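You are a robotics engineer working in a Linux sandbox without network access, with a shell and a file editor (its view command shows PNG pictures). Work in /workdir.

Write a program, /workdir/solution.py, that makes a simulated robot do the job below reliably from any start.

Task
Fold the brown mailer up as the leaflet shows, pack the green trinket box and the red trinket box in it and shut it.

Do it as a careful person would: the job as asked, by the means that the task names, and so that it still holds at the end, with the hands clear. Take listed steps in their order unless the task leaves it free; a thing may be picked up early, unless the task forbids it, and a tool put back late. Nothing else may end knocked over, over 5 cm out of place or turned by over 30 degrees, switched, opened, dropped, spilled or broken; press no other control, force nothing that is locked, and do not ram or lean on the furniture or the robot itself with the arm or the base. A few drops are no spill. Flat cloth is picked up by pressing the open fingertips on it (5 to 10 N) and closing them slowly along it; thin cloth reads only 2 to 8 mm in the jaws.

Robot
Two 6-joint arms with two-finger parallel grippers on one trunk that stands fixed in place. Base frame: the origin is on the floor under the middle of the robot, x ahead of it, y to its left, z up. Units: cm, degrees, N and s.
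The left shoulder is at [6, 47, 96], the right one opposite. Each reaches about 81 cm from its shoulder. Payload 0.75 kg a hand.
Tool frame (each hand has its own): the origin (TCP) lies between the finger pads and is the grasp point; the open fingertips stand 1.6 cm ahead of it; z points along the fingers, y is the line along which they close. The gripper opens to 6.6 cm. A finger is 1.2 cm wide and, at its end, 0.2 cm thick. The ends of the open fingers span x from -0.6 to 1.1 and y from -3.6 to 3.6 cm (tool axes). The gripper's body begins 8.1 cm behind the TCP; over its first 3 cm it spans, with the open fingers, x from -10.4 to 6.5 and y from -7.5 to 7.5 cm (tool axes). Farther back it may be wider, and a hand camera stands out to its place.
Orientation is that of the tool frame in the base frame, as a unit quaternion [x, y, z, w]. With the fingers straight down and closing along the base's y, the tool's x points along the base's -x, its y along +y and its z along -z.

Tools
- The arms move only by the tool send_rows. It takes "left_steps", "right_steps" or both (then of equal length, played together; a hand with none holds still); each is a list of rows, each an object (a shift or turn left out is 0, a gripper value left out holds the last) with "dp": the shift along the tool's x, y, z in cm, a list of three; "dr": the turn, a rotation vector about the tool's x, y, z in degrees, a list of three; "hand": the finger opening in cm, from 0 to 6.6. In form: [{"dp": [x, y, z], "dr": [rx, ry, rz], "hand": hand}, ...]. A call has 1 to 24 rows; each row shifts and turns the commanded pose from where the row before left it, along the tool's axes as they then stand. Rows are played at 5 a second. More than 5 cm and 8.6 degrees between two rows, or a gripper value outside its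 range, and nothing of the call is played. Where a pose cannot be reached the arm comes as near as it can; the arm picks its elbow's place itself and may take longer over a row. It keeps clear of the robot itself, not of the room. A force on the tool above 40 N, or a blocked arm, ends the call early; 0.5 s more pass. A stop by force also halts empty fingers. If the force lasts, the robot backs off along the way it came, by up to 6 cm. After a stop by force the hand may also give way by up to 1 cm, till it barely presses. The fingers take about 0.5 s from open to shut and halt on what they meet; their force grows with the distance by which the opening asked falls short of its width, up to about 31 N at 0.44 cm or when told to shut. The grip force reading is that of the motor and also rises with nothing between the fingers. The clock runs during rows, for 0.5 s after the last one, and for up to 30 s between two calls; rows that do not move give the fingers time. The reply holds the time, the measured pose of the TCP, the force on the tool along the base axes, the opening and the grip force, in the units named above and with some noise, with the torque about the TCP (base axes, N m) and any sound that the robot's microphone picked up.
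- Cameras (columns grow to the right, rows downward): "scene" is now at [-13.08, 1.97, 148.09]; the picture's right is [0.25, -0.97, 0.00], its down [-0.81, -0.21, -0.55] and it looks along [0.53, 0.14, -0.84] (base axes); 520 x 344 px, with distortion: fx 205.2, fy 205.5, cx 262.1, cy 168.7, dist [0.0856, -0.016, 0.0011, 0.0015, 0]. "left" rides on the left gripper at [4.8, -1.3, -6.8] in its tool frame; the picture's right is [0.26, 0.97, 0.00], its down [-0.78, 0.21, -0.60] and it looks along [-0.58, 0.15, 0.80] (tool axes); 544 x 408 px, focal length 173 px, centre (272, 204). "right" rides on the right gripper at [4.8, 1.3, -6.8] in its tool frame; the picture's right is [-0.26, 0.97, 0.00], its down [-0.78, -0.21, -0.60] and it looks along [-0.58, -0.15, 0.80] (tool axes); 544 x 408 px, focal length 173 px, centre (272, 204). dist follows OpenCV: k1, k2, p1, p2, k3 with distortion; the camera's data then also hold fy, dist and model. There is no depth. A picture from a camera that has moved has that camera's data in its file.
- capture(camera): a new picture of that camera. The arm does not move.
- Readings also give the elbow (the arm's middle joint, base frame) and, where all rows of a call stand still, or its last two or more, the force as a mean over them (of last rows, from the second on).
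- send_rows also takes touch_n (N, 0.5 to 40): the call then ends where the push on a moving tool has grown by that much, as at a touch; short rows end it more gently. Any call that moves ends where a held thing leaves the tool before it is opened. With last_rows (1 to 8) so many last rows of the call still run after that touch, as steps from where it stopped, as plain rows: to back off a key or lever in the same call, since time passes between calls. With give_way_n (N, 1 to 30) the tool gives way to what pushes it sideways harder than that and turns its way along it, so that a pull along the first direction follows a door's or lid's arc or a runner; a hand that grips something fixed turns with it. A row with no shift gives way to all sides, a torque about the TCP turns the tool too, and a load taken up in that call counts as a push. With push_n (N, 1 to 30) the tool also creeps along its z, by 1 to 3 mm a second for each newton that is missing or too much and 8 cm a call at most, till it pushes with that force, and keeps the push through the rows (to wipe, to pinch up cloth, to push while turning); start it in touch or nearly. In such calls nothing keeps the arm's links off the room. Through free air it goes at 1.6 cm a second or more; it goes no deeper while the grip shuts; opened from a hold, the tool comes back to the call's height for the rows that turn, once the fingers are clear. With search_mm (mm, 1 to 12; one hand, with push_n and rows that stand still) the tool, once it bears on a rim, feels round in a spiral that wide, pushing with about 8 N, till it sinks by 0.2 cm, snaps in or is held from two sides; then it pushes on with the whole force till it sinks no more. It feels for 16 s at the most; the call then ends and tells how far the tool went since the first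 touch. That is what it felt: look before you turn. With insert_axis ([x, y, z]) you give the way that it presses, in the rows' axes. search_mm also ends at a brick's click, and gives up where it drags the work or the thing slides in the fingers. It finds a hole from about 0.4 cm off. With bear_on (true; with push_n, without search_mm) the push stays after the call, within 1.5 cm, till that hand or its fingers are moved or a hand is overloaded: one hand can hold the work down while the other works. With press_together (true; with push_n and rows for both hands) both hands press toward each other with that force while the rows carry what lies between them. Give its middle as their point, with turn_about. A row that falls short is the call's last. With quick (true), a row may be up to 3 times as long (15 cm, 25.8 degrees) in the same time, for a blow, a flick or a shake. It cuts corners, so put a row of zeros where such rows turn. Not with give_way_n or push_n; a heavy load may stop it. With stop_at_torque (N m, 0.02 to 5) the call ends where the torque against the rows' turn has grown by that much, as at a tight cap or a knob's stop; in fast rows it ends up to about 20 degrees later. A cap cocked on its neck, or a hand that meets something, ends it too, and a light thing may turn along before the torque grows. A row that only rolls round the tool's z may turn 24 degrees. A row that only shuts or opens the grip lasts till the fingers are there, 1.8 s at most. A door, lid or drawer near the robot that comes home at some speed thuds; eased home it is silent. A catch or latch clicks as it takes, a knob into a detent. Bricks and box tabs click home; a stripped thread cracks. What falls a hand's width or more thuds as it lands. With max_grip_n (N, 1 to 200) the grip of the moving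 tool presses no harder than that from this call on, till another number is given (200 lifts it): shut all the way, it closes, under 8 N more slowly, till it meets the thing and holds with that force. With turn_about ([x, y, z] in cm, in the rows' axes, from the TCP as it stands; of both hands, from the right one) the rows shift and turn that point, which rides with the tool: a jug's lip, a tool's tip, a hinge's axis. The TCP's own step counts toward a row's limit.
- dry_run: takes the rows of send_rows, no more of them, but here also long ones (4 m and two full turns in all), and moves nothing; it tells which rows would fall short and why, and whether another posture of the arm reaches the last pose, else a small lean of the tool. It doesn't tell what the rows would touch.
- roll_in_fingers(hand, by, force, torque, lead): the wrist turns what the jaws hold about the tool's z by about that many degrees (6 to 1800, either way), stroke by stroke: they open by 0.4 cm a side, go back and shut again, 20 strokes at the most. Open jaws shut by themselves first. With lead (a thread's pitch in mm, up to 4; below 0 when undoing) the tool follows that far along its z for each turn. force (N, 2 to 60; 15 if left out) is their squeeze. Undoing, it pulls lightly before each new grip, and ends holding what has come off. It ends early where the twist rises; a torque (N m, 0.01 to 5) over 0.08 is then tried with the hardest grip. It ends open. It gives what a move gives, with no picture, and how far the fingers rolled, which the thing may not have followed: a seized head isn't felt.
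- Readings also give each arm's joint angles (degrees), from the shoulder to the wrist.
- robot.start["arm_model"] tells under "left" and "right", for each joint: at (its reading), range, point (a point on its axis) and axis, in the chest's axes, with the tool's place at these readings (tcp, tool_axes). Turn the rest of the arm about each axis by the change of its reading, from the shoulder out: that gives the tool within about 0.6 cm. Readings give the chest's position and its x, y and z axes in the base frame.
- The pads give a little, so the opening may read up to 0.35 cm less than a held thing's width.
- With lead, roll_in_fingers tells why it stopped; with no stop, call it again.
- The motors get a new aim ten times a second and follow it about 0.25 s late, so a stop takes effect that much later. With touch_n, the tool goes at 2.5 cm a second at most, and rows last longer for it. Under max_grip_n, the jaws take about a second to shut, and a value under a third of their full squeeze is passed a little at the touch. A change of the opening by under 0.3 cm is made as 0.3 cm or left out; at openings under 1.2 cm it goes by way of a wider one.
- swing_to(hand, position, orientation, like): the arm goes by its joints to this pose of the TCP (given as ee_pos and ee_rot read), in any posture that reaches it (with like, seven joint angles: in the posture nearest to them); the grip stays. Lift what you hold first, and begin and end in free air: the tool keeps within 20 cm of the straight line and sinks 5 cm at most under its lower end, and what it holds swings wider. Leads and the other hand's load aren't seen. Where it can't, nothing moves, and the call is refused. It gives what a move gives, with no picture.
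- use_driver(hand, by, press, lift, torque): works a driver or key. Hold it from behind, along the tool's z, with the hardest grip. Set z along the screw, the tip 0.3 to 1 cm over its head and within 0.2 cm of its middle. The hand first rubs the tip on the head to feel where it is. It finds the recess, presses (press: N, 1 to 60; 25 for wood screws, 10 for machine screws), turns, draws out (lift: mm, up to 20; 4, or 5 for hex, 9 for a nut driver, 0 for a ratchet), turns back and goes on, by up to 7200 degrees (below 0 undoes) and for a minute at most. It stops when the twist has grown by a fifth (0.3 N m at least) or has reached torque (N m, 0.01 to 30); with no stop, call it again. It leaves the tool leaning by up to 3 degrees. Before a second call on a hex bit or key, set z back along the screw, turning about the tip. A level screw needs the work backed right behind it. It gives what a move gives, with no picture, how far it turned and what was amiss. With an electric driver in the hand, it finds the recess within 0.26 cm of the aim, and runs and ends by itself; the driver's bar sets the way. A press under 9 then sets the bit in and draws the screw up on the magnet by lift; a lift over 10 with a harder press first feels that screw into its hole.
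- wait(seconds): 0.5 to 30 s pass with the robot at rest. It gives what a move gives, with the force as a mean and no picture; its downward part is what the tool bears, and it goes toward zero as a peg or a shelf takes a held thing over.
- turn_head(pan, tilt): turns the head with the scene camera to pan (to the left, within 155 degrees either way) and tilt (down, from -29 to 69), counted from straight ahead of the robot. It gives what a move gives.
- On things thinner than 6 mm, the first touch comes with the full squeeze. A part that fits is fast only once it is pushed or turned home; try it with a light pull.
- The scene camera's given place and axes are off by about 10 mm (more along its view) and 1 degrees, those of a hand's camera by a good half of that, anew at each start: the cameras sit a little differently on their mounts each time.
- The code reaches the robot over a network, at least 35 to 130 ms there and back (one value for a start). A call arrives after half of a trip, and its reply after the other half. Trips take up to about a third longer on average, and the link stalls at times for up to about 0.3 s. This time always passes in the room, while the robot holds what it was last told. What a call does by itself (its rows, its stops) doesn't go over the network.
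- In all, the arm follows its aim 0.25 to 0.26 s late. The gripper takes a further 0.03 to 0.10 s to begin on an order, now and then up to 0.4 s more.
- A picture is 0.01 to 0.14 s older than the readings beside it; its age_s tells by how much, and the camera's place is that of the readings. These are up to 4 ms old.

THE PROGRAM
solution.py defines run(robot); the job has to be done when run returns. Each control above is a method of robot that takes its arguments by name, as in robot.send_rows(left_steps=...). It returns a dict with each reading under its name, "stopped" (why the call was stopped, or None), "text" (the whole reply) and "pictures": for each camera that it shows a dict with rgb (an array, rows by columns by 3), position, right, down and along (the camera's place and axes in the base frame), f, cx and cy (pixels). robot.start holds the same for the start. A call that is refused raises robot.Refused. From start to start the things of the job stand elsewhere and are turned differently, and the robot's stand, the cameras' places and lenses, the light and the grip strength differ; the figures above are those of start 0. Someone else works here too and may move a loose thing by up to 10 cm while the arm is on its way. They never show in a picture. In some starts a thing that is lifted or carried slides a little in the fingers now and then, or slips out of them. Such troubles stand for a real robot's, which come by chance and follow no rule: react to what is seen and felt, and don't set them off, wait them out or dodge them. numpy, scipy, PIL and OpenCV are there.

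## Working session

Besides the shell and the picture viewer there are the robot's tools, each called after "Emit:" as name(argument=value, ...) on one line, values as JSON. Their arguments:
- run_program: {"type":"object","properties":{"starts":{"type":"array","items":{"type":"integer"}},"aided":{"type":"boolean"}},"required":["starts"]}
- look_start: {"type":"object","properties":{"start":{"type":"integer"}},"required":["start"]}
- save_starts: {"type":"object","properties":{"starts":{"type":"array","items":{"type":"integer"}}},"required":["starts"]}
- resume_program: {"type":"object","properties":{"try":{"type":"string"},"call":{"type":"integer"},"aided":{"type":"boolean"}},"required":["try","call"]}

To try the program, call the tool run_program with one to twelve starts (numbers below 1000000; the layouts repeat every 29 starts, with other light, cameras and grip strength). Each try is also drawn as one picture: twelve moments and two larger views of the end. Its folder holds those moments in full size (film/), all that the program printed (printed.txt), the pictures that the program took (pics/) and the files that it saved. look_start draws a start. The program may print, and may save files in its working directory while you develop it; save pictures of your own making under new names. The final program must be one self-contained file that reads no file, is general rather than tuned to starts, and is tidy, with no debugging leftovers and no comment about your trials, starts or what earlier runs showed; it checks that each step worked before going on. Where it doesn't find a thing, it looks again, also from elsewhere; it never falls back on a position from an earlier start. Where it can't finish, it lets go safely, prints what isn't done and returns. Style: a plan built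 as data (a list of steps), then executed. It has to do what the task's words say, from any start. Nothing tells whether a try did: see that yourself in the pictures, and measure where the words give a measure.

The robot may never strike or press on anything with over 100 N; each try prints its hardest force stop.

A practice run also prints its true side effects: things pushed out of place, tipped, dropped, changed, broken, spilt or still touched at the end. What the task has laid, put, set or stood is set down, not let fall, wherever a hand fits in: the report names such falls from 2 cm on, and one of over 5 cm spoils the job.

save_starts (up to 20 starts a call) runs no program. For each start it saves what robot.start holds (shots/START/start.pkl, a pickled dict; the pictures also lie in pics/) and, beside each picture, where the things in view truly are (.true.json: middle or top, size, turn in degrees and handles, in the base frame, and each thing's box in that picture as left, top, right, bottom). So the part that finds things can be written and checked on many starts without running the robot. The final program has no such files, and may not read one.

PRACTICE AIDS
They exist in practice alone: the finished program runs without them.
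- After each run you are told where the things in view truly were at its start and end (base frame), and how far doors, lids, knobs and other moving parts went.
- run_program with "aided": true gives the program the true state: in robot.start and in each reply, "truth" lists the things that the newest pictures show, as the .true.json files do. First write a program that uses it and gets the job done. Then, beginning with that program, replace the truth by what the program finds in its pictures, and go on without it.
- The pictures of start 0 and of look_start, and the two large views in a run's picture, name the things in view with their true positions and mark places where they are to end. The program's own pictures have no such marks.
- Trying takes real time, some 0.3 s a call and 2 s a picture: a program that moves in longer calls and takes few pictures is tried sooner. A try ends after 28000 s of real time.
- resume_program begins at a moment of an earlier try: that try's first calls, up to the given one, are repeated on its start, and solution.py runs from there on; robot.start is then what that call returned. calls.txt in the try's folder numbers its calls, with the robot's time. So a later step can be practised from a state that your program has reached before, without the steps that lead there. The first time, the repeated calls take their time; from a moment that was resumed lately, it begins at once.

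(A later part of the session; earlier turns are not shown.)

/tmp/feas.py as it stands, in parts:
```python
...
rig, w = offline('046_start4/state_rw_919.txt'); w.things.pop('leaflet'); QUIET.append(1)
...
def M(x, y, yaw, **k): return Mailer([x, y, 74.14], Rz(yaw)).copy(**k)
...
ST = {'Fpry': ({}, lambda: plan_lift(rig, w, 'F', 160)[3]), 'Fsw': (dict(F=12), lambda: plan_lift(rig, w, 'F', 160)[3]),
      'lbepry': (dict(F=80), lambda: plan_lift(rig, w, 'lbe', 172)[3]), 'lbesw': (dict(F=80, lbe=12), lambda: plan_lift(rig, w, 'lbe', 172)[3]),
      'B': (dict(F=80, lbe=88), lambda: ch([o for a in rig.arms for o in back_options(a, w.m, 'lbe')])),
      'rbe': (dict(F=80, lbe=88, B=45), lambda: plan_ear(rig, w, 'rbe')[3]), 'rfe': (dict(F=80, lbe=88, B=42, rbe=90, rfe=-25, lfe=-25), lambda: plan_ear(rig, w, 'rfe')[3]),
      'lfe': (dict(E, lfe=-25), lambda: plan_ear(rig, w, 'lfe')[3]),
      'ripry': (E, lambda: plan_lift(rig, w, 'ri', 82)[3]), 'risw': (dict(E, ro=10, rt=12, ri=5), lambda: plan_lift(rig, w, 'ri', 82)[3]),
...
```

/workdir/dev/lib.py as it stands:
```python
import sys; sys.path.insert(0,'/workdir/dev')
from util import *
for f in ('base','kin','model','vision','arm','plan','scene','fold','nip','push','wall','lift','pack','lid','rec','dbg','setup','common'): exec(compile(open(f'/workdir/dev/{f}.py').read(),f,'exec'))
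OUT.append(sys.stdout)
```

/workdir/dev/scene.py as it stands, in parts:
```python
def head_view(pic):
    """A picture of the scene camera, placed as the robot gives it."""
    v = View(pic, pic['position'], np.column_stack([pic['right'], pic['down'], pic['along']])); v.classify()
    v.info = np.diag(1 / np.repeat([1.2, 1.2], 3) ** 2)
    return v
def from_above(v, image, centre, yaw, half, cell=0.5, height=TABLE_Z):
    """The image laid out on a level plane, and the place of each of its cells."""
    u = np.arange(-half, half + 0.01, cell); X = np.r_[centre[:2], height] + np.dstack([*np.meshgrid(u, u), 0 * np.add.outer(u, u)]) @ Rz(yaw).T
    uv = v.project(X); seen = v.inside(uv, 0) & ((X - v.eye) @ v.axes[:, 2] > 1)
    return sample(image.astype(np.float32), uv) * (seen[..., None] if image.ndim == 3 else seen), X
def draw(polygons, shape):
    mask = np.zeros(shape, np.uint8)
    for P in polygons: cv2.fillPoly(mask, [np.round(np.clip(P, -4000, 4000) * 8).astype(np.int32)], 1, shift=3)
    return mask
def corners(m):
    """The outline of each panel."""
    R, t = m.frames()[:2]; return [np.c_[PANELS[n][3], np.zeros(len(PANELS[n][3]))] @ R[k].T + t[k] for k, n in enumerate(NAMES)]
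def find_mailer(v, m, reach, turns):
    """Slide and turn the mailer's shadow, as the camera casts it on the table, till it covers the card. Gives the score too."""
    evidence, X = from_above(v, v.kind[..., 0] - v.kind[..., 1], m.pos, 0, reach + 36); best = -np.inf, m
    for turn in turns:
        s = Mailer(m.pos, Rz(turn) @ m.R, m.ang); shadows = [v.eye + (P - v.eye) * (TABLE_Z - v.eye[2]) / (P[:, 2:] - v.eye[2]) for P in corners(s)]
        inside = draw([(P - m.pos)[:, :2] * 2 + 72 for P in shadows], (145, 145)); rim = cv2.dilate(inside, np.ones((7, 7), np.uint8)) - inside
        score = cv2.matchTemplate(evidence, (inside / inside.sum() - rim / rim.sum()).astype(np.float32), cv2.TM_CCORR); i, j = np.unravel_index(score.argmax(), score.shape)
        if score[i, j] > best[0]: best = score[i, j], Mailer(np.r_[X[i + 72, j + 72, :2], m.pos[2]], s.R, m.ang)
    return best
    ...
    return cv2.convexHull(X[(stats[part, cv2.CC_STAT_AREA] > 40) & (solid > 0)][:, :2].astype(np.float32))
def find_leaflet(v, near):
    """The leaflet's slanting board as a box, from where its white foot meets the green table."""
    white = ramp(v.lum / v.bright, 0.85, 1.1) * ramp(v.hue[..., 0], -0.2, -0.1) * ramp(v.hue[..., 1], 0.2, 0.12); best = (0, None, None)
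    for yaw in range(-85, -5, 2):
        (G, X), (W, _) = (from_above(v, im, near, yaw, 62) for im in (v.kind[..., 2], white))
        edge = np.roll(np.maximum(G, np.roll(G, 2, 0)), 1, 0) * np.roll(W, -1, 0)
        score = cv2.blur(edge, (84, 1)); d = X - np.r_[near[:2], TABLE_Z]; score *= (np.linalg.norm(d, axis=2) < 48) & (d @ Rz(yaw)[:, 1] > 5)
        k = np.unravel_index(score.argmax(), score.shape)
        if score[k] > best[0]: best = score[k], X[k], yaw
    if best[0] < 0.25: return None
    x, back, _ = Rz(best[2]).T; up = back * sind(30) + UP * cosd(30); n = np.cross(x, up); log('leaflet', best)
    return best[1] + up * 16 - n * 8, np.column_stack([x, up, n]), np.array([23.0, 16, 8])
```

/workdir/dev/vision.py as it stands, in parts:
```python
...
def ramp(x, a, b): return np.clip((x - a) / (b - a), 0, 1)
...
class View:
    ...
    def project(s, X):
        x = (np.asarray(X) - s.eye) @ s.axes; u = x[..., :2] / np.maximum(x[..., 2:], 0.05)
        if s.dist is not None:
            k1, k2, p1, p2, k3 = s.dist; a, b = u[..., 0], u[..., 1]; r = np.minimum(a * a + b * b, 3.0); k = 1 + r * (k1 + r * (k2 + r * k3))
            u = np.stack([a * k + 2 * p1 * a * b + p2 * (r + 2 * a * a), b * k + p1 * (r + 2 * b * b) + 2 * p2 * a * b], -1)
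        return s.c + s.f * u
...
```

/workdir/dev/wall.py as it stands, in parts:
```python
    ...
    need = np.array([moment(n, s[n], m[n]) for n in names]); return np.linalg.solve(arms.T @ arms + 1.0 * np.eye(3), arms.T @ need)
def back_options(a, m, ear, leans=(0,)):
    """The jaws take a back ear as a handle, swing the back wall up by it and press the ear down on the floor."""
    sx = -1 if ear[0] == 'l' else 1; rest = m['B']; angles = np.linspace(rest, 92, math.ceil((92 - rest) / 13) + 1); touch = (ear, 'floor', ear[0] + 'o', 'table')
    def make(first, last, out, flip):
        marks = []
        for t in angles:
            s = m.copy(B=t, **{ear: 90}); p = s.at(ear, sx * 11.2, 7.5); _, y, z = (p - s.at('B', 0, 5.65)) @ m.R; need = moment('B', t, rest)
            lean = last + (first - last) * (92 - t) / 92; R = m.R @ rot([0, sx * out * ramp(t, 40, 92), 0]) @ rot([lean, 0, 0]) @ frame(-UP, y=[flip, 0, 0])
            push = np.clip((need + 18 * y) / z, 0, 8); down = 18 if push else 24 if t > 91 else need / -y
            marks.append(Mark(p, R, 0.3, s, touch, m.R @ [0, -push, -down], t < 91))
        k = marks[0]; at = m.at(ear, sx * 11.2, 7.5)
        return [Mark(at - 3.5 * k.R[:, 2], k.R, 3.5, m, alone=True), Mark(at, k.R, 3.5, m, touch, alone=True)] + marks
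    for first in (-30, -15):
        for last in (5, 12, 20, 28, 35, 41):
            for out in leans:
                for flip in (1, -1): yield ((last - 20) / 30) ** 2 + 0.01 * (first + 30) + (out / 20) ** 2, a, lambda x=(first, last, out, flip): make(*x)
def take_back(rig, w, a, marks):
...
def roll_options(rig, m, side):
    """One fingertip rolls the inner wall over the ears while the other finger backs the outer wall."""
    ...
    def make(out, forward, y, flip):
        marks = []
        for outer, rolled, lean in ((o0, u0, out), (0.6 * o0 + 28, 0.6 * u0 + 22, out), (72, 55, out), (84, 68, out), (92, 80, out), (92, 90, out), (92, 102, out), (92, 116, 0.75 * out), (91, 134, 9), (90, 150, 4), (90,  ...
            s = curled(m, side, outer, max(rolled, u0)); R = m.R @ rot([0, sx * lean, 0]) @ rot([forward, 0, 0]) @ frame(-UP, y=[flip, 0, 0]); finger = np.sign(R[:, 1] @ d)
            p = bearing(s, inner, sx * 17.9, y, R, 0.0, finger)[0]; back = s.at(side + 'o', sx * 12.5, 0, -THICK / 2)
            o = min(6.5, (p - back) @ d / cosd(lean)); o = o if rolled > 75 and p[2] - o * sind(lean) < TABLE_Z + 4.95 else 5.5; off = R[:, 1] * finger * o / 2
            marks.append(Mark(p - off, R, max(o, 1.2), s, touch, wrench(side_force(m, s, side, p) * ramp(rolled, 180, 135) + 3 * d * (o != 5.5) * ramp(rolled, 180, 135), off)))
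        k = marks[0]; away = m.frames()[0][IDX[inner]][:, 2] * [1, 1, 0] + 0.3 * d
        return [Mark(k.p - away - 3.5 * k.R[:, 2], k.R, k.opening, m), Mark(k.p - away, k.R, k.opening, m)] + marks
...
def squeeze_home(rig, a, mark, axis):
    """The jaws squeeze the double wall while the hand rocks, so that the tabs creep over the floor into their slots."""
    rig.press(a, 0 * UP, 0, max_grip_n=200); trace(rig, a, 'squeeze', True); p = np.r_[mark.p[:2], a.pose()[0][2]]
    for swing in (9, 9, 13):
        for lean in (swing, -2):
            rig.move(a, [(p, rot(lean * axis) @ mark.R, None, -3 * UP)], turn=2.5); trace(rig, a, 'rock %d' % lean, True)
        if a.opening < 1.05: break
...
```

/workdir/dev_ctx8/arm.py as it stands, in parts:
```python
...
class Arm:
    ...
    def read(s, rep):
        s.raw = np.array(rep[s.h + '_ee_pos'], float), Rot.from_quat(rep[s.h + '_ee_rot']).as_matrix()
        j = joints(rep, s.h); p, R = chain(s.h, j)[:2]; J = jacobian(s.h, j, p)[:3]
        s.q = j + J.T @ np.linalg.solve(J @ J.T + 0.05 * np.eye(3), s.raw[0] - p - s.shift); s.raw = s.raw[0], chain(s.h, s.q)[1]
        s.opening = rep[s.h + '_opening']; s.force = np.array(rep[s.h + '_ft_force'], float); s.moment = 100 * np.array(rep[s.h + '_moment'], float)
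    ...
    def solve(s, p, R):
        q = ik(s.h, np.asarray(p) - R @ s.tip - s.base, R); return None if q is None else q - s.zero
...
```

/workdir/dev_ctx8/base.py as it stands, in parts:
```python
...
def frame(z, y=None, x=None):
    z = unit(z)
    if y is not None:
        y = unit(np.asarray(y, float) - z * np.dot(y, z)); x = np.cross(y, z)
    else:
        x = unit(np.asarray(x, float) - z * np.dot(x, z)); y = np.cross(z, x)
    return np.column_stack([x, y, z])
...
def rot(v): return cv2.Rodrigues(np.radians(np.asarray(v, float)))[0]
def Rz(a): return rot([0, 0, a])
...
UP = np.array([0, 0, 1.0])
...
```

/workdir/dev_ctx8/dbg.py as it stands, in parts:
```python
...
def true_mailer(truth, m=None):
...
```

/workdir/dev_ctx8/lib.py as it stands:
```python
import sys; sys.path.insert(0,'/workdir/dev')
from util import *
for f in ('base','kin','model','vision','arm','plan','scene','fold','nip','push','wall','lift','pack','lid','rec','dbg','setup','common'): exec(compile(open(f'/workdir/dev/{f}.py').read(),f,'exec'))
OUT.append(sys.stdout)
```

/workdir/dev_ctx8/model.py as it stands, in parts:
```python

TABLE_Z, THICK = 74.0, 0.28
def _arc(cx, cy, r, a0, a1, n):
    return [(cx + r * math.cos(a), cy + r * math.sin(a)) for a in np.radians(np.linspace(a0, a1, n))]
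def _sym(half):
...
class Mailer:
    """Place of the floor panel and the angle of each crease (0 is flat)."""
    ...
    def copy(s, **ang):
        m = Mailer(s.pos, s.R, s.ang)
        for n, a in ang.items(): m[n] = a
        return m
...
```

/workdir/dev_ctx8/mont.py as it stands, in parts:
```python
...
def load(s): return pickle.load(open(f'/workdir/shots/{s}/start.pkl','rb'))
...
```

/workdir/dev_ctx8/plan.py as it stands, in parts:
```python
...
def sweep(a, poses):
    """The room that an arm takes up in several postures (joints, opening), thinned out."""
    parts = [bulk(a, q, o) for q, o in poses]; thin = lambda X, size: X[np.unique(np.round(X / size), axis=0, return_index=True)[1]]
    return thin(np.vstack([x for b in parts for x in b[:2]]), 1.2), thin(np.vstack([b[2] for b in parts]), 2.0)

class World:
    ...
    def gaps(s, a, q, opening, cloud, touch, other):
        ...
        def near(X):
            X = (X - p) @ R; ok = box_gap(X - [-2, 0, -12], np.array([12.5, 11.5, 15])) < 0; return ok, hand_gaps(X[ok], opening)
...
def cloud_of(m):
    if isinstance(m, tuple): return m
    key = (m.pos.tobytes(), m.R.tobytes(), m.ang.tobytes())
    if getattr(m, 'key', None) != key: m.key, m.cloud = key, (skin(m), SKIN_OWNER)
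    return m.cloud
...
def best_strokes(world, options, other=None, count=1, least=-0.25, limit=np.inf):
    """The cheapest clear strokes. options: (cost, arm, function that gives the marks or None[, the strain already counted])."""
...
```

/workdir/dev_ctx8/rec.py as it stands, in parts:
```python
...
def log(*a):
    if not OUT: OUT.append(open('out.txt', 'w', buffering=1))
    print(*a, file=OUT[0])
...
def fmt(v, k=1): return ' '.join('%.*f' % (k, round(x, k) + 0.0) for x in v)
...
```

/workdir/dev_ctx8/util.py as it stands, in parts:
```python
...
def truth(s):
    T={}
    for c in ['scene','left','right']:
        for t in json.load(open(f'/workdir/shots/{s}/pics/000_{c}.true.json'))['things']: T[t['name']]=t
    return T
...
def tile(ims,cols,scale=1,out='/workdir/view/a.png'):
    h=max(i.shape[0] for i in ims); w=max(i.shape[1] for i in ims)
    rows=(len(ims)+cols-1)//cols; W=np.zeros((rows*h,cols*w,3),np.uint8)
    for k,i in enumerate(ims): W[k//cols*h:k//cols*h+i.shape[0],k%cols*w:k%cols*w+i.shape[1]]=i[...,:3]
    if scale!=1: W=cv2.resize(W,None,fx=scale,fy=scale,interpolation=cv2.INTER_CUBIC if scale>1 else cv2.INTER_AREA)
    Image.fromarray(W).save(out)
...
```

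```bash
cd /workdir; cat > /tmp/t.py <<'EOF'
exec(open('/tmp/feas.py').read().split("if __name__")[0])
w.m = m = M(37,3.5,-86, **dict(E, F=88, B=30, ro=32, rt=32, ri=5)); up=m.copy(B=92,lbe=90)
for c,a,marks,g in best_strokes(w, list(roll_options(rig, up, 'r')), count=3):
    print(c, g, marks[1].R[:,2]@m.R, (marks[-1].p-m.pos)@m.R); other=sweep(a, [(a.solve(k.p, k.R), k.opening) for k in marks])
    for cost,b,make in back_options(rig.left,m,'lbe'):
        ms=make(); k=ms[-1]
        if k.R[:,0]@m.R[:,1]>0 and cost<0.8 and ms[0].R[:,2]@m.R[:,1]<-0.15: print('  ', fmt(k.R[:,2]@m.R,2), fmt(list(w.gaps(b,b.solve(k.p,k.R),k.opening,cloud_of(k.m),k.touch,other))))
EOF
python3 /tmp/t.py
```

```text
1.0418802495932789 0.8653202638628634 [-0.32  0.12 -0.94] [ 8.   -1.5   1.63]
   0.00 0.09 -1.00 9.0 -1.0 4.9 -1.7 6.4
   0.00 0.21 -0.98 9.0 -1.0 5.3 -1.6 4.8
   0.00 0.34 -0.94 7.1 -1.0 5.4 -0.5 3.1
   0.00 0.47 -0.88 5.0 -1.0 5.1 0.0 1.8
   0.00 0.57 -0.82 3.2 -1.0 4.4 0.0 1.0
1.6379069548556802 0.7148516544833688 [-0.32  0.21 -0.92] [ 8.   -1.5   1.63]
   0.00 0.09 -1.00 9.0 -0.5 4.0 -1.7 6.4
   0.00 0.21 -0.98 9.0 -1.0 4.7 -1.6 4.8
   0.00 0.34 -0.94 7.1 -1.0 5.1 -0.5 3.1
   0.00 0.47 -0.88 5.0 -1.0 5.0 0.0 1.8
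   0.00 0.57 -0.82 3.2 -1.0 4.6 0.0 1.0
2.371871110044878 0.8008455193571576 [-0.31  0.31 -0.9 ] [8.   0.   1.63]
   0.00 0.09 -1.00 9.0 -0.9 4.3 -1.7 6.4
   0.00 0.21 -0.98 9.0 -1.0 5.0 -1.6 4.8
   0.00 0.34 -0.94 7.1 -1.0 5.4 -0.5 3.1
   0.00 0.47 -0.88 5.0 -1.1 5.2 0.0 1.8
   0.00 0.57 -0.82 3.2 -1.1 5.1 0.0 1.0
2.5453069636519867 0.25193332668420365 [-0.32  0.21 -0.92] [8.   0.   1.63]
   0.00 0.09 -1.00 9.0 -1.0 3.9 -1.7 6.4
   0.00 0.21 -0.98 9.0 -1.0 4.4 -1.6 4.8
   0.00 0.34 -0.94 7.1 -1.0 4.6 -0.5 3.1
   0.00 0.47 -0.88 5.0 -1.0 4.3 0.0 1.8
   0.00 0.57 -0.82 3.2 -1.0 3.7 0.0 1.0
4.123375058087004 -0.11746581638266274 [-0.33  0.   -0.95] [ 8.   -1.5   1.63]
   0.00 0.09 -1.00 9.0 -0.9 4.9 -1.7 6.4
   0.00 0.21 -0.98 9.0 -0.9 5.0 -1.6 4.8
   0.00 0.34 -0.94 7.1 -0.9 4.7 -0.5 3.1
   0.00 0.47 -0.88 5.0 -0.9 4.5 0.0 1.8
   0.00 0.57 -0.82 3.2 -0.8 4.5 0.0 1.0
```

```bash
cd /workdir; python3 - <<'EOF'
s = open('dev/wall.py').read()
s = s.replace("s = m.copy(B=t, **{ear: 90}); p", "s = m.copy(B=t, **{ear: 82}); p").replace("R = m.R @ rot([0, sx * out * ramp(t, 40, 92), 0]) @ rot([lean, 0, 0]) @ frame(-UP, y=[flip, 0, 0])", "R = m.R @ rot([lean, 0, 0]) @ frame(-UP, y=[flip, 0, 0])")
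s = s.replace("def make(first, last, out, flip):", "def make(first, last, flip):").replace("""        for last in (5, 12, 20, 28, 35, 41):
            for out in leans:
                for flip in (1, -1): yield ((last - 20) / 30) ** 2 + 0.01 * (first + 30) + (out / 20) ** 2, a, lambda x=(first, last, out, flip): make(*x)""", """        for last in (5, 12, 20, 28, 35):
            for flip in (1, -1): yield ((last - 20) / 30) ** 2 + 0.01 * (first + 30), a, lambda x=(first, last, flip): make(*x)""").replace("def back_options(a, m, ear, leans=(0,)):", "def back_options(a, m, ear):")
s = s.replace("(91, 134, 9), (90, 150, 4), (90, 180, 2))", "(91, 134, 9), (90, 150, 5), (90, 180, 4))").replace("for swing in (9, 9, 13):\n        for lean in (swing, -2):", "for swing in (8, 8, 12):\n        for lean in (swing, -3):")
open('dev/wall.py', 'w').write(s)
EOF
cat > /tmp/grid.py <<'EOF'
exec(open('/tmp/feas.py').read().split("if __name__")[0])
part=int(sys.argv[1]); out={}
ST['rroll']=(dict(E,F=86,B=30, ro=33, rt=30, ri=5),ST['rroll'][1]); ST['lroll']=(dict(E, F=88, B=87, **RW, lo=36, lt=28, li=5),ST['lroll'][1])
ST['risw']=(dict(E, ro=5, rt=21, ri=4),ST['risw'][1]); ST['lisw']=(dict(E, F=88, B=87, **RW, lo=2, lt=20, li=5),ST['lisw'][1])
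P=[(x,y,yaw) for yaw in (-85,-70,-55,-40,-100) for x in (33,36,39,42) for y in (-2,3,8,13,18)]
for p in P[part::2]:
    for n in ST: out[n,p]=cost(n,*p)
    pickle.dump(out,open('/workdir/dev/grid%d.pkl'%part,'wb'))
EOF
export OMP_NUM_THREADS=1 OPENBLAS_NUM_THREADS=1; (python3 /tmp/grid.py 0 > /tmp/g0.txt 2>&1 &) ; (python3 /tmp/grid.py 1 > /tmp/g1.txt 2>&1 &) ; sleep 420; cat /tmp/g0.txt /tmp/g1.txt
cat > /tmp/show.py <<'EOF'
import pickle
G={**pickle.load(open('/workdir/dev/grid0.pkl','rb')),**pickle.load(open('/workdir/dev/grid1.pkl','rb'))}
names=list(dict.fromkeys(n for n,p in G)); print(len(G)/len(names))
print('cols: yaw -40 | -55 | -70 | -85 | -100, each y=18,13,8,3,-2; rows x=42,39,36,33')
for n in names:
    print(n)
    for x in (42,39,36,33): print('  ',' | '.join(''.join((lambda c:'?' if c is None else '.' if c>=10 else str(int(c)))(G.get((n,(x,y,yaw)))) for y in (18,13,8,3,-2)) for yaw in (-40,-55,-70,-85,-100)))
EOF
python3 /tmp/show.py | head -1
```

```text
46.0
```

```bash
cd /workdir; cat > /tmp/t.py <<'EOF'
exec(open('/workdir/dev/lib.py').read())
ims=[]
for s in (0,3,6,10,13,14,17,20,22,24):
    S=load(s); T=truth(s); t=true_mailer(list(T.values())); v=head_view(S['pictures']['scene'])
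    g=T['green trinket box']; r=T['red trinket box']; c=(np.array(g['centre'])+r['centre'])/2
    im,X=from_above(v,v.rgb,c,g['yaw'],12,0.1,76.9); ims.append(im.astype(np.uint8))
    hue,_=from_above(v,v.hue,c,g['yaw'],12,0.1,76.9); lum,_=from_above(v,v.lum,c,g['yaw'],12,0.1,76.9)
    red=hue[...,0]>0.5; inner=np.zeros_like(red); inner[85:155,50:190]=1; gr=(hue[...,0]<-0.22)&inner; bd=(hue[...,0]>0.02)&(hue[...,0]<0.25)&(hue[...,1]>0.1)
    print(s,'red',np.median(hue[red],0),'%.2f'%(np.median(lum[red])/v.bright),'green',np.percentile(hue[gr],[20,50],axis=0).ravel(),'%.2f'%(np.median(lum[gr])/v.bright),'board',np.median(hue[bd],0),'%.2f'%(np.median(lum[bd])/v.bright))
tile(ims,5)
EOF
python3 /tmp/t.py
```

```text
0 red [0.71 0.14] 0.83 green [-0.36  0.16 -0.32  0.19] 1.16 board [0.11 0.2 ] 1.37
3 red [0.77 0.15] 0.84 green [-0.37  0.08 -0.33  0.16] 1.12 board [0.1  0.21] 1.38
6 red [0.74 0.16] 0.82 green [-0.38  0.1  -0.35  0.15] 1.05 board [0.1 0.2] 1.31
10 red [0.78 0.16] 0.89 green [-0.37  0.09 -0.35  0.13] 1.08 board [0.13 0.2 ] 1.40
13 red [0.66 0.14] 0.81 green [-0.32  0.1  -0.29  0.16] 1.13 board [0.1  0.19] 1.30
14 red [0.72 0.17] 0.86 green [-0.38  0.12 -0.35  0.16] 1.10 board [0.13 0.2 ] 1.37
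17 red [0.68 0.14] 0.84 green [-0.36  0.13 -0.32  0.17] 1.13 board [0.1 0.2] 1.29
20 red [0.69 0.14] 0.88 green [-0.36  0.1  -0.32  0.17] 1.16 board [0.1  0.19] 1.35
22 red [0.64 0.14] 0.82 green [-0.33  0.09 -0.31  0.1 ] 0.91 board [0.09 0.2 ] 1.26
24 red [0.75 0.15] 0.82 green [-0.33  0.09 -0.3   0.12] 0.91 board [0.12 0.2 ] 1.32
```

View /workdir/view/a.png

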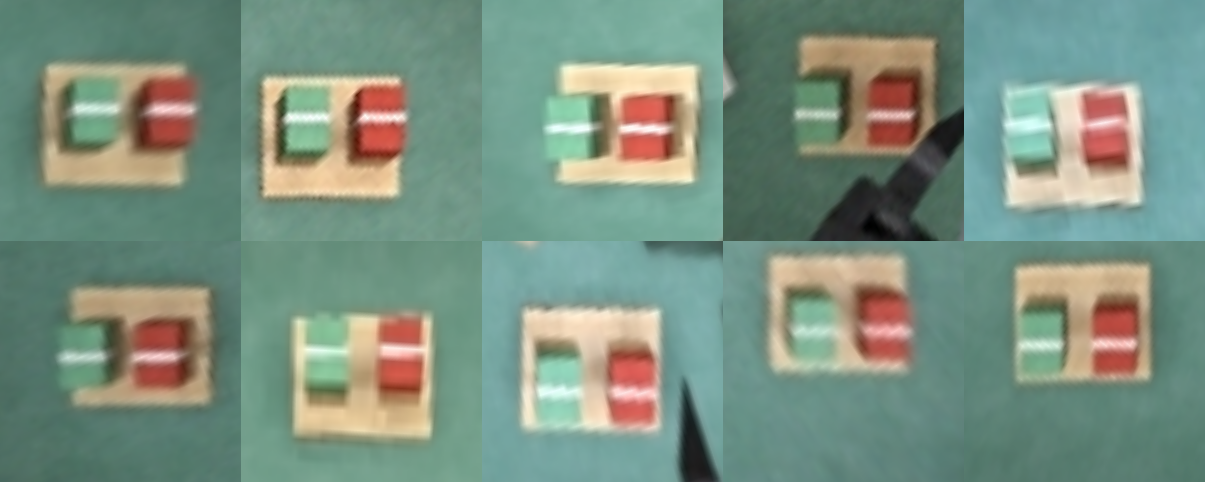

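```bash
cd /workdir; python3 - <<'EOF'
s = open('dev/scene.py').read()
a = s.index('def find_mailer'); b = s.index('def find_leaflet')
s = s[:a] + '''def search(v, images, centre, reach, size, cell, yaws, rate):
    """The place near centre, on its level, and the yaw at which a pattern fits best: (score, place, yaw).

    rate(yaw, shadow, mean) gives the score at every place. shadow(polygons) is the mask that the camera casts from
    them on that level; mean(k, mask) is the mean of image k under it."""
    n = round(size / cell); maps = [from_above(v, im, centre, 0, (round(reach / cell) + n) * cell, cell, centre[2]) for im in images]; best = -np.inf, centre, 0
    cast_down = lambda P: (v.eye + (P - v.eye) * (centre[2] - v.eye[2]) / np.minimum(P[:, 2:] - v.eye[2], -1) - centre)[:, :2] / cell + n
    shadow = lambda polygons: draw([cast_down(P) for P in polygons], (2 * n + 1,) * 2)
    mean = lambda k, mask: cv2.matchTemplate(maps[k][0], (mask / max(mask.sum(), 1)).astype(np.float32), cv2.TM_CCORR)
    for yaw in yaws:
        score = rate(yaw, shadow, mean); i, j = np.unravel_index(score.argmax(), score.shape)
        if score[i, j] > best[0]: best = float(score[i, j]), maps[0][1][i + n, j + n], yaw
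    return best
def around(mask, cells): return cv2.dilate(mask, cv2.getStructuringElement(cv2.MORPH_ELLIPSE, (2 * cells + 1,) * 2)) - mask
def rectangle(centre, yaw, x, y, y0=0.0, z=0.0): return centre + np.array([[-x, y0 - y, z], [x, y0 - y, z], [x, y0 + y, z], [-x, y0 + y, z]]) @ Rz(yaw).T
def find_mailer(v, m, reach, turns):
    """The mailer, slid and turned so that it covers the card in the picture, and how well it does."""
    def rate(turn, shadow, mean):
        inside = shadow(corners(Mailer(m.pos, Rz(turn) @ m.R, m.ang))); return mean(0, inside) - mean(0, around(inside, 3))
    score, pos, turn = search(v, [v.kind[..., 0] - v.kind[..., 1]], m.pos, reach, 36, 0.5, turns, rate)
    return score, Mailer(pos, Rz(turn) @ m.R, m.ang)
def find_trinket(v, colour, near, reach):
    """A trinket box by its coloured lid with the white ribbon: (score, middle of its top, yaw)."""
    red, yellow = v.hue[..., 0], v.hue[..., 1]
    lid = ramp(red, 0.38, 0.56) * ramp(yellow, 0.42, 0.3) if colour == 'red' else ramp(red, -0.12, -0.25) * (0.4 + 0.6 * ramp(yellow, 0.09, 0.15))
    images = [lid * ramp(v.lum, 8, 14) * (1 - v.hidden), np.log(v.img.min(-1) + 8), v.kind[..., 0]]; found = 0, near, 0; x, y = TRINKET[:2]
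    for cell, reach, turns in ((0.3, reach, range(0, 180, 9)), (0.1, 1.0, range(-8, 9, 2))):
        _, centre, first = found
        def rate(yaw, shadow, mean):
            top, low = rectangle(centre, yaw, x, y), rectangle(centre, yaw, x, y, z=-1.1); stripe = lambda y0, width: shadow([rectangle(centre, yaw, x - 0.3, width, y0)])
            inside = shadow([top] + [np.array([top[k - 1], top[k], low[k], low[k - 1]]) for k in range(4)]); ribbon = stripe(0, 0.15)
            ridge = mean(1, ribbon) - np.maximum(mean(1, stripe(1.1, 0.2)), mean(1, stripe(-1.1, 0.2)))
            return mean(0, inside * (1 - stripe(0, 0.6))) - 0.8 * mean(0, around(inside, round(0.6 / cell))) + np.tanh(ridge / 0.4) * (1 - mean(2, ribbon) * (colour != 'red'))
        found = search(v, images, centre, reach, 7, cell, [first + t for t in turns], rate)
    return found
def find_board(v, m, near):
    """The pale board that the trinket boxes stand on: (score, middle of its top, yaw)."""
    mailer = draw([v.project(P) for P in corners(m)], v.lum.shape); evidence = (v.kind[..., 0] - v.kind[..., 2]) * (1 - mailer - around(mailer, 2)); centre = np.r_[near[:2], TABLE_Z + 0.6]
    def rate(yaw, shadow, mean):
        inside = shadow([rectangle(centre, yaw, *BOARD[:2])]); return mean(0, around(1 - inside, 3)) - mean(0, around(inside, 3))
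    return search(v, [evidence], centre, 16, 12, 0.4, range(0, 180, 4), rate)
def find_table_edge(v, near):
    """The table's edge on the robot's side: a point on it and the level normal that leads onto the table."""
    green, X = from_above(v, v.kind[..., 2] * ramp(v.lum, 20, 30), near, 0, 62); solid = cv2.morphologyEx((green > 0.5).astype(np.uint8), cv2.MORPH_OPEN, np.ones((3, 3), np.uint8))
    _, part, stats, _ = cv2.connectedComponentsWithStats(solid); top = X[(stats[part, cv2.CC_STAT_AREA] > 40) & (solid > 0)]
    def side(azimuth):
        normal = Rz(azimuth)[:, 0]; depth = top @ normal; return (depth < depth.min() + 1).sum(), top[depth.argmin()], normal
    return max(map(side, range(15, 80)), key=lambda s: s[0])[1:]
''' + s[b:]
open('dev/scene.py', 'w').write(s)
s = open('dev/model.py').read()
s = s.replace("TABLE_Z, THICK = 74.0, 0.28\n", "TABLE_Z, THICK = 74.0, 0.28\nTRINKET, BOARD = np.array([2.2, 3.2, 1.15]), np.array([7.0, 6.0, 0.3])\n")
open('dev/model.py', 'w').write(s)
EOF
cat > /tmp/t.py <<'EOF'
exec(open('/workdir/dev/lib.py').read())
import time
LAY=pickle.load(open('/workdir/dev/lay.pkl','rb'))
for s in range(29):
    S=load(s); T=truth(s); t=true_mailer(list(T.values())); v=head_view(S['pictures']['scene']); t0=time.time()
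    sc,m=find_mailer(v, Mailer([40,10,74.14],np.eye(3)), 30, range(0,360,4)); out='%d %.2f'%(s,sc); P=[]
    for n in ('red','green'):
        sc,p,yaw=find_trinket(v,n,np.array([52,-2,76.9]),30); tt=T[n+' trinket box']; out+=' | %s %.2f %s %d'%(n,sc,fmt((p-tt['centre'])[:2]),(yaw-tt['yaw']+90)%180-90); P.append(p)
    sc,p,yaw=find_board(v,m,P[0]); out+=' | board %.2f %s %d'%(sc,fmt((p-(P[0]+P[1])/2)[:2]),(yaw-tt['yaw']+90)%180-90)
    e,n=find_table_edge(v,m.pos); LAY[s]['edge']=(e,n); print(out,'| edge az %d y(37)=%.0f'%(math.degrees(math.atan2(n[1],n[0])), e[1]-(37-e[0])*n[0]/n[1]), '%.1fs'%(time.time()-t0))
pickle.dump(LAY,open('/workdir/dev/lay.pkl','wb'))
EOF
python3 /tmp/t.py; python3 /tmp/show.py | head -1
```

```text
0 1.56 | red 1.64 1.5 -0.5 -1 | green 1.44 1.6 -0.5 -1 | board 0.91 0.1 0.0 -2 | edge az 46 y(37)=-16 1.5s
1 1.48 | red 1.60 0.8 1.2 4 | green 1.19 1.5 1.1 -4 | board 0.84 -0.3 -0.1 0 | edge az 44 y(37)=-7 2.0s
2 1.45 | red 1.66 0.4 1.9 2 | green 1.36 0.9 1.7 0 | board 0.87 -0.3 -0.1 1 | edge az 46 y(37)=-14 2.7s
3 1.58 | red 1.66 -1.0 -1.3 3 | green 1.54 -1.0 -1.4 1 | board 0.98 0.3 0.1 -2 | edge az 45 y(37)=-18 2.4s
4 1.74 | red 1.45 1.4 -0.4 5 | green 1.10 1.2 -0.5 2 | board 0.81 -0.2 0.0 0 | edge az 45 y(37)=-9 2.1s
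5 1.74 | red 1.61 -0.1 -1.3 0 | green 1.19 0.3 -0.9 -2 | board 0.86 -0.1 0.0 -1 | edge az 46 y(37)=-11 1.6s
6 1.51 | red 1.70 -0.4 -0.9 2 | green 1.35 0.1 -0.8 -2 | board 1.01 -0.3 0.1 0 | edge az 46 y(37)=-11 2.1s
7 1.36 | red 1.65 -1.0 1.0 4 | green 1.48 -0.9 0.8 4 | board 1.01 0.3 -0.3 -2 | edge az 46 y(37)=-16 1.9s
8 1.52 | red 1.59 -4.0 1.3 1 | green 1.33 -3.7 0.9 -7 | board 1.09 0.1 -0.2 -3 | edge az 44 y(37)=-11 2.4s
9 1.32 | red 1.64 1.4 0.4 1 | green 1.40 1.0 0.4 -5 | board 1.11 -0.2 0.1 -1 | edge az 44 y(37)=-7 2.3s
10 1.27 | red 1.70 -1.0 -0.4 3 | green 1.43 -0.9 -0.2 1 | board 0.96 -0.3 -0.3 -1 | edge az 45 y(37)=-10 2.6s
11 1.63 | red 1.72 0.9 -0.4 -1 | green 1.36 0.9 -0.9 -9 | board 1.01 0.2 -0.1 -1 | edge az 45 y(37)=-9 2.2s
12 1.58 | red 1.10 -0.2 3.0 -26 | green 1.09 8.7 -14.9 7 | board 0.61 -5.2 7.7 -3 | edge az 45 y(37)=-8 1.9s
13 1.51 | red 1.47 0.0 -1.8 -4 | green 1.12 0.0 -1.9 -1 | board 0.85 -0.2 0.0 -4 | edge az 45 y(37)=-11 1.9s
14 1.78 | red 1.67 0.0 0.5 0 | green 1.35 0.6 0.6 0 | board 1.03 -0.6 0.0 -2 | edge az 45 y(37)=-9 1.0s
15 1.39 | red 1.71 2.7 -0.1 -1 | green 1.30 3.0 -0.2 1 | board 1.00 -0.4 0.1 4 | edge az 46 y(37)=-14 1.6s
16 1.44 | red 1.69 2.5 2.3 1 | green 1.40 2.5 2.2 1 | board 1.05 0.0 0.1 -1 | edge az 46 y(37)=-12 1.7s
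17 1.27 | red 1.54 1.1 0.0 -1 | green 1.22 1.0 0.1 -1 | board 0.92 -0.1 0.0 -3 | edge az 45 y(37)=-15 0.9s
18 1.60 | red 1.65 -0.7 0.1 0 | green 1.45 -0.6 0.2 2 | board 0.85 0.6 0.0 6 | edge az 45 y(37)=-10 1.5s
19 1.50 | red 1.71 -1.5 -1.6 -1 | green 1.32 -1.7 -2.0 -11 | board 1.08 0.1 -0.2 1 | edge az 44 y(37)=-12 1.6s
20 1.33 | red 1.56 3.1 1.0 0 | green 1.26 3.0 1.0 -2 | board 1.02 0.1 -0.1 -1 | edge az 46 y(37)=-13 0.8s
21 1.49 | red 1.70 -2.4 -0.6 -4 | green 1.47 -2.3 -0.7 -2 | board 1.01 -0.1 -0.1 -2 | edge az 44 y(37)=-18 1.4s
22 1.40 | red 1.43 -2.5 -1.8 1 | green 1.13 -2.3 -2.0 -3 | board 0.87 0.0 -0.4 -6 | edge az 44 y(37)=-12 0.8s
23 1.45 | red 1.66 0.2 -0.7 0 | green 1.29 0.5 -0.8 0 | board 0.78 -0.4 0.2 2 | edge az 45 y(37)=-10 1.3s
24 1.44 | red 1.67 -1.3 1.4 4 | green 1.35 -1.3 1.2 0 | board 1.07 0.1 -0.1 -3 | edge az 44 y(37)=-15 1.0s
25 1.41 | red 1.72 -1.9 -1.1 4 | green 1.49 -1.9 -1.0 0 | board 0.96 0.2 -0.1 3 | edge az 45 y(37)=-18 1.6s
26 1.42 | red 1.70 -3.1 -1.2 -1 | green 1.39 -3.0 -1.1 -1 | board 0.99 -0.1 -0.2 -2 | edge az 45 y(37)=-12 1.7s
27 1.30 | red 1.00 4.7 -11.1 -10 | green 1.03 -0.6 0.5 2 | board 0.64 -2.4 5.4 2 | edge az 44 y(37)=-9 1.6s
28 1.44 | red 1.68 0.5 -1.0 -3 | green 1.38 0.7 -1.1 3 | board 0.89 -0.2 0.0 0 | edge az 45 y(37)=-16 1.7s
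60.0
```

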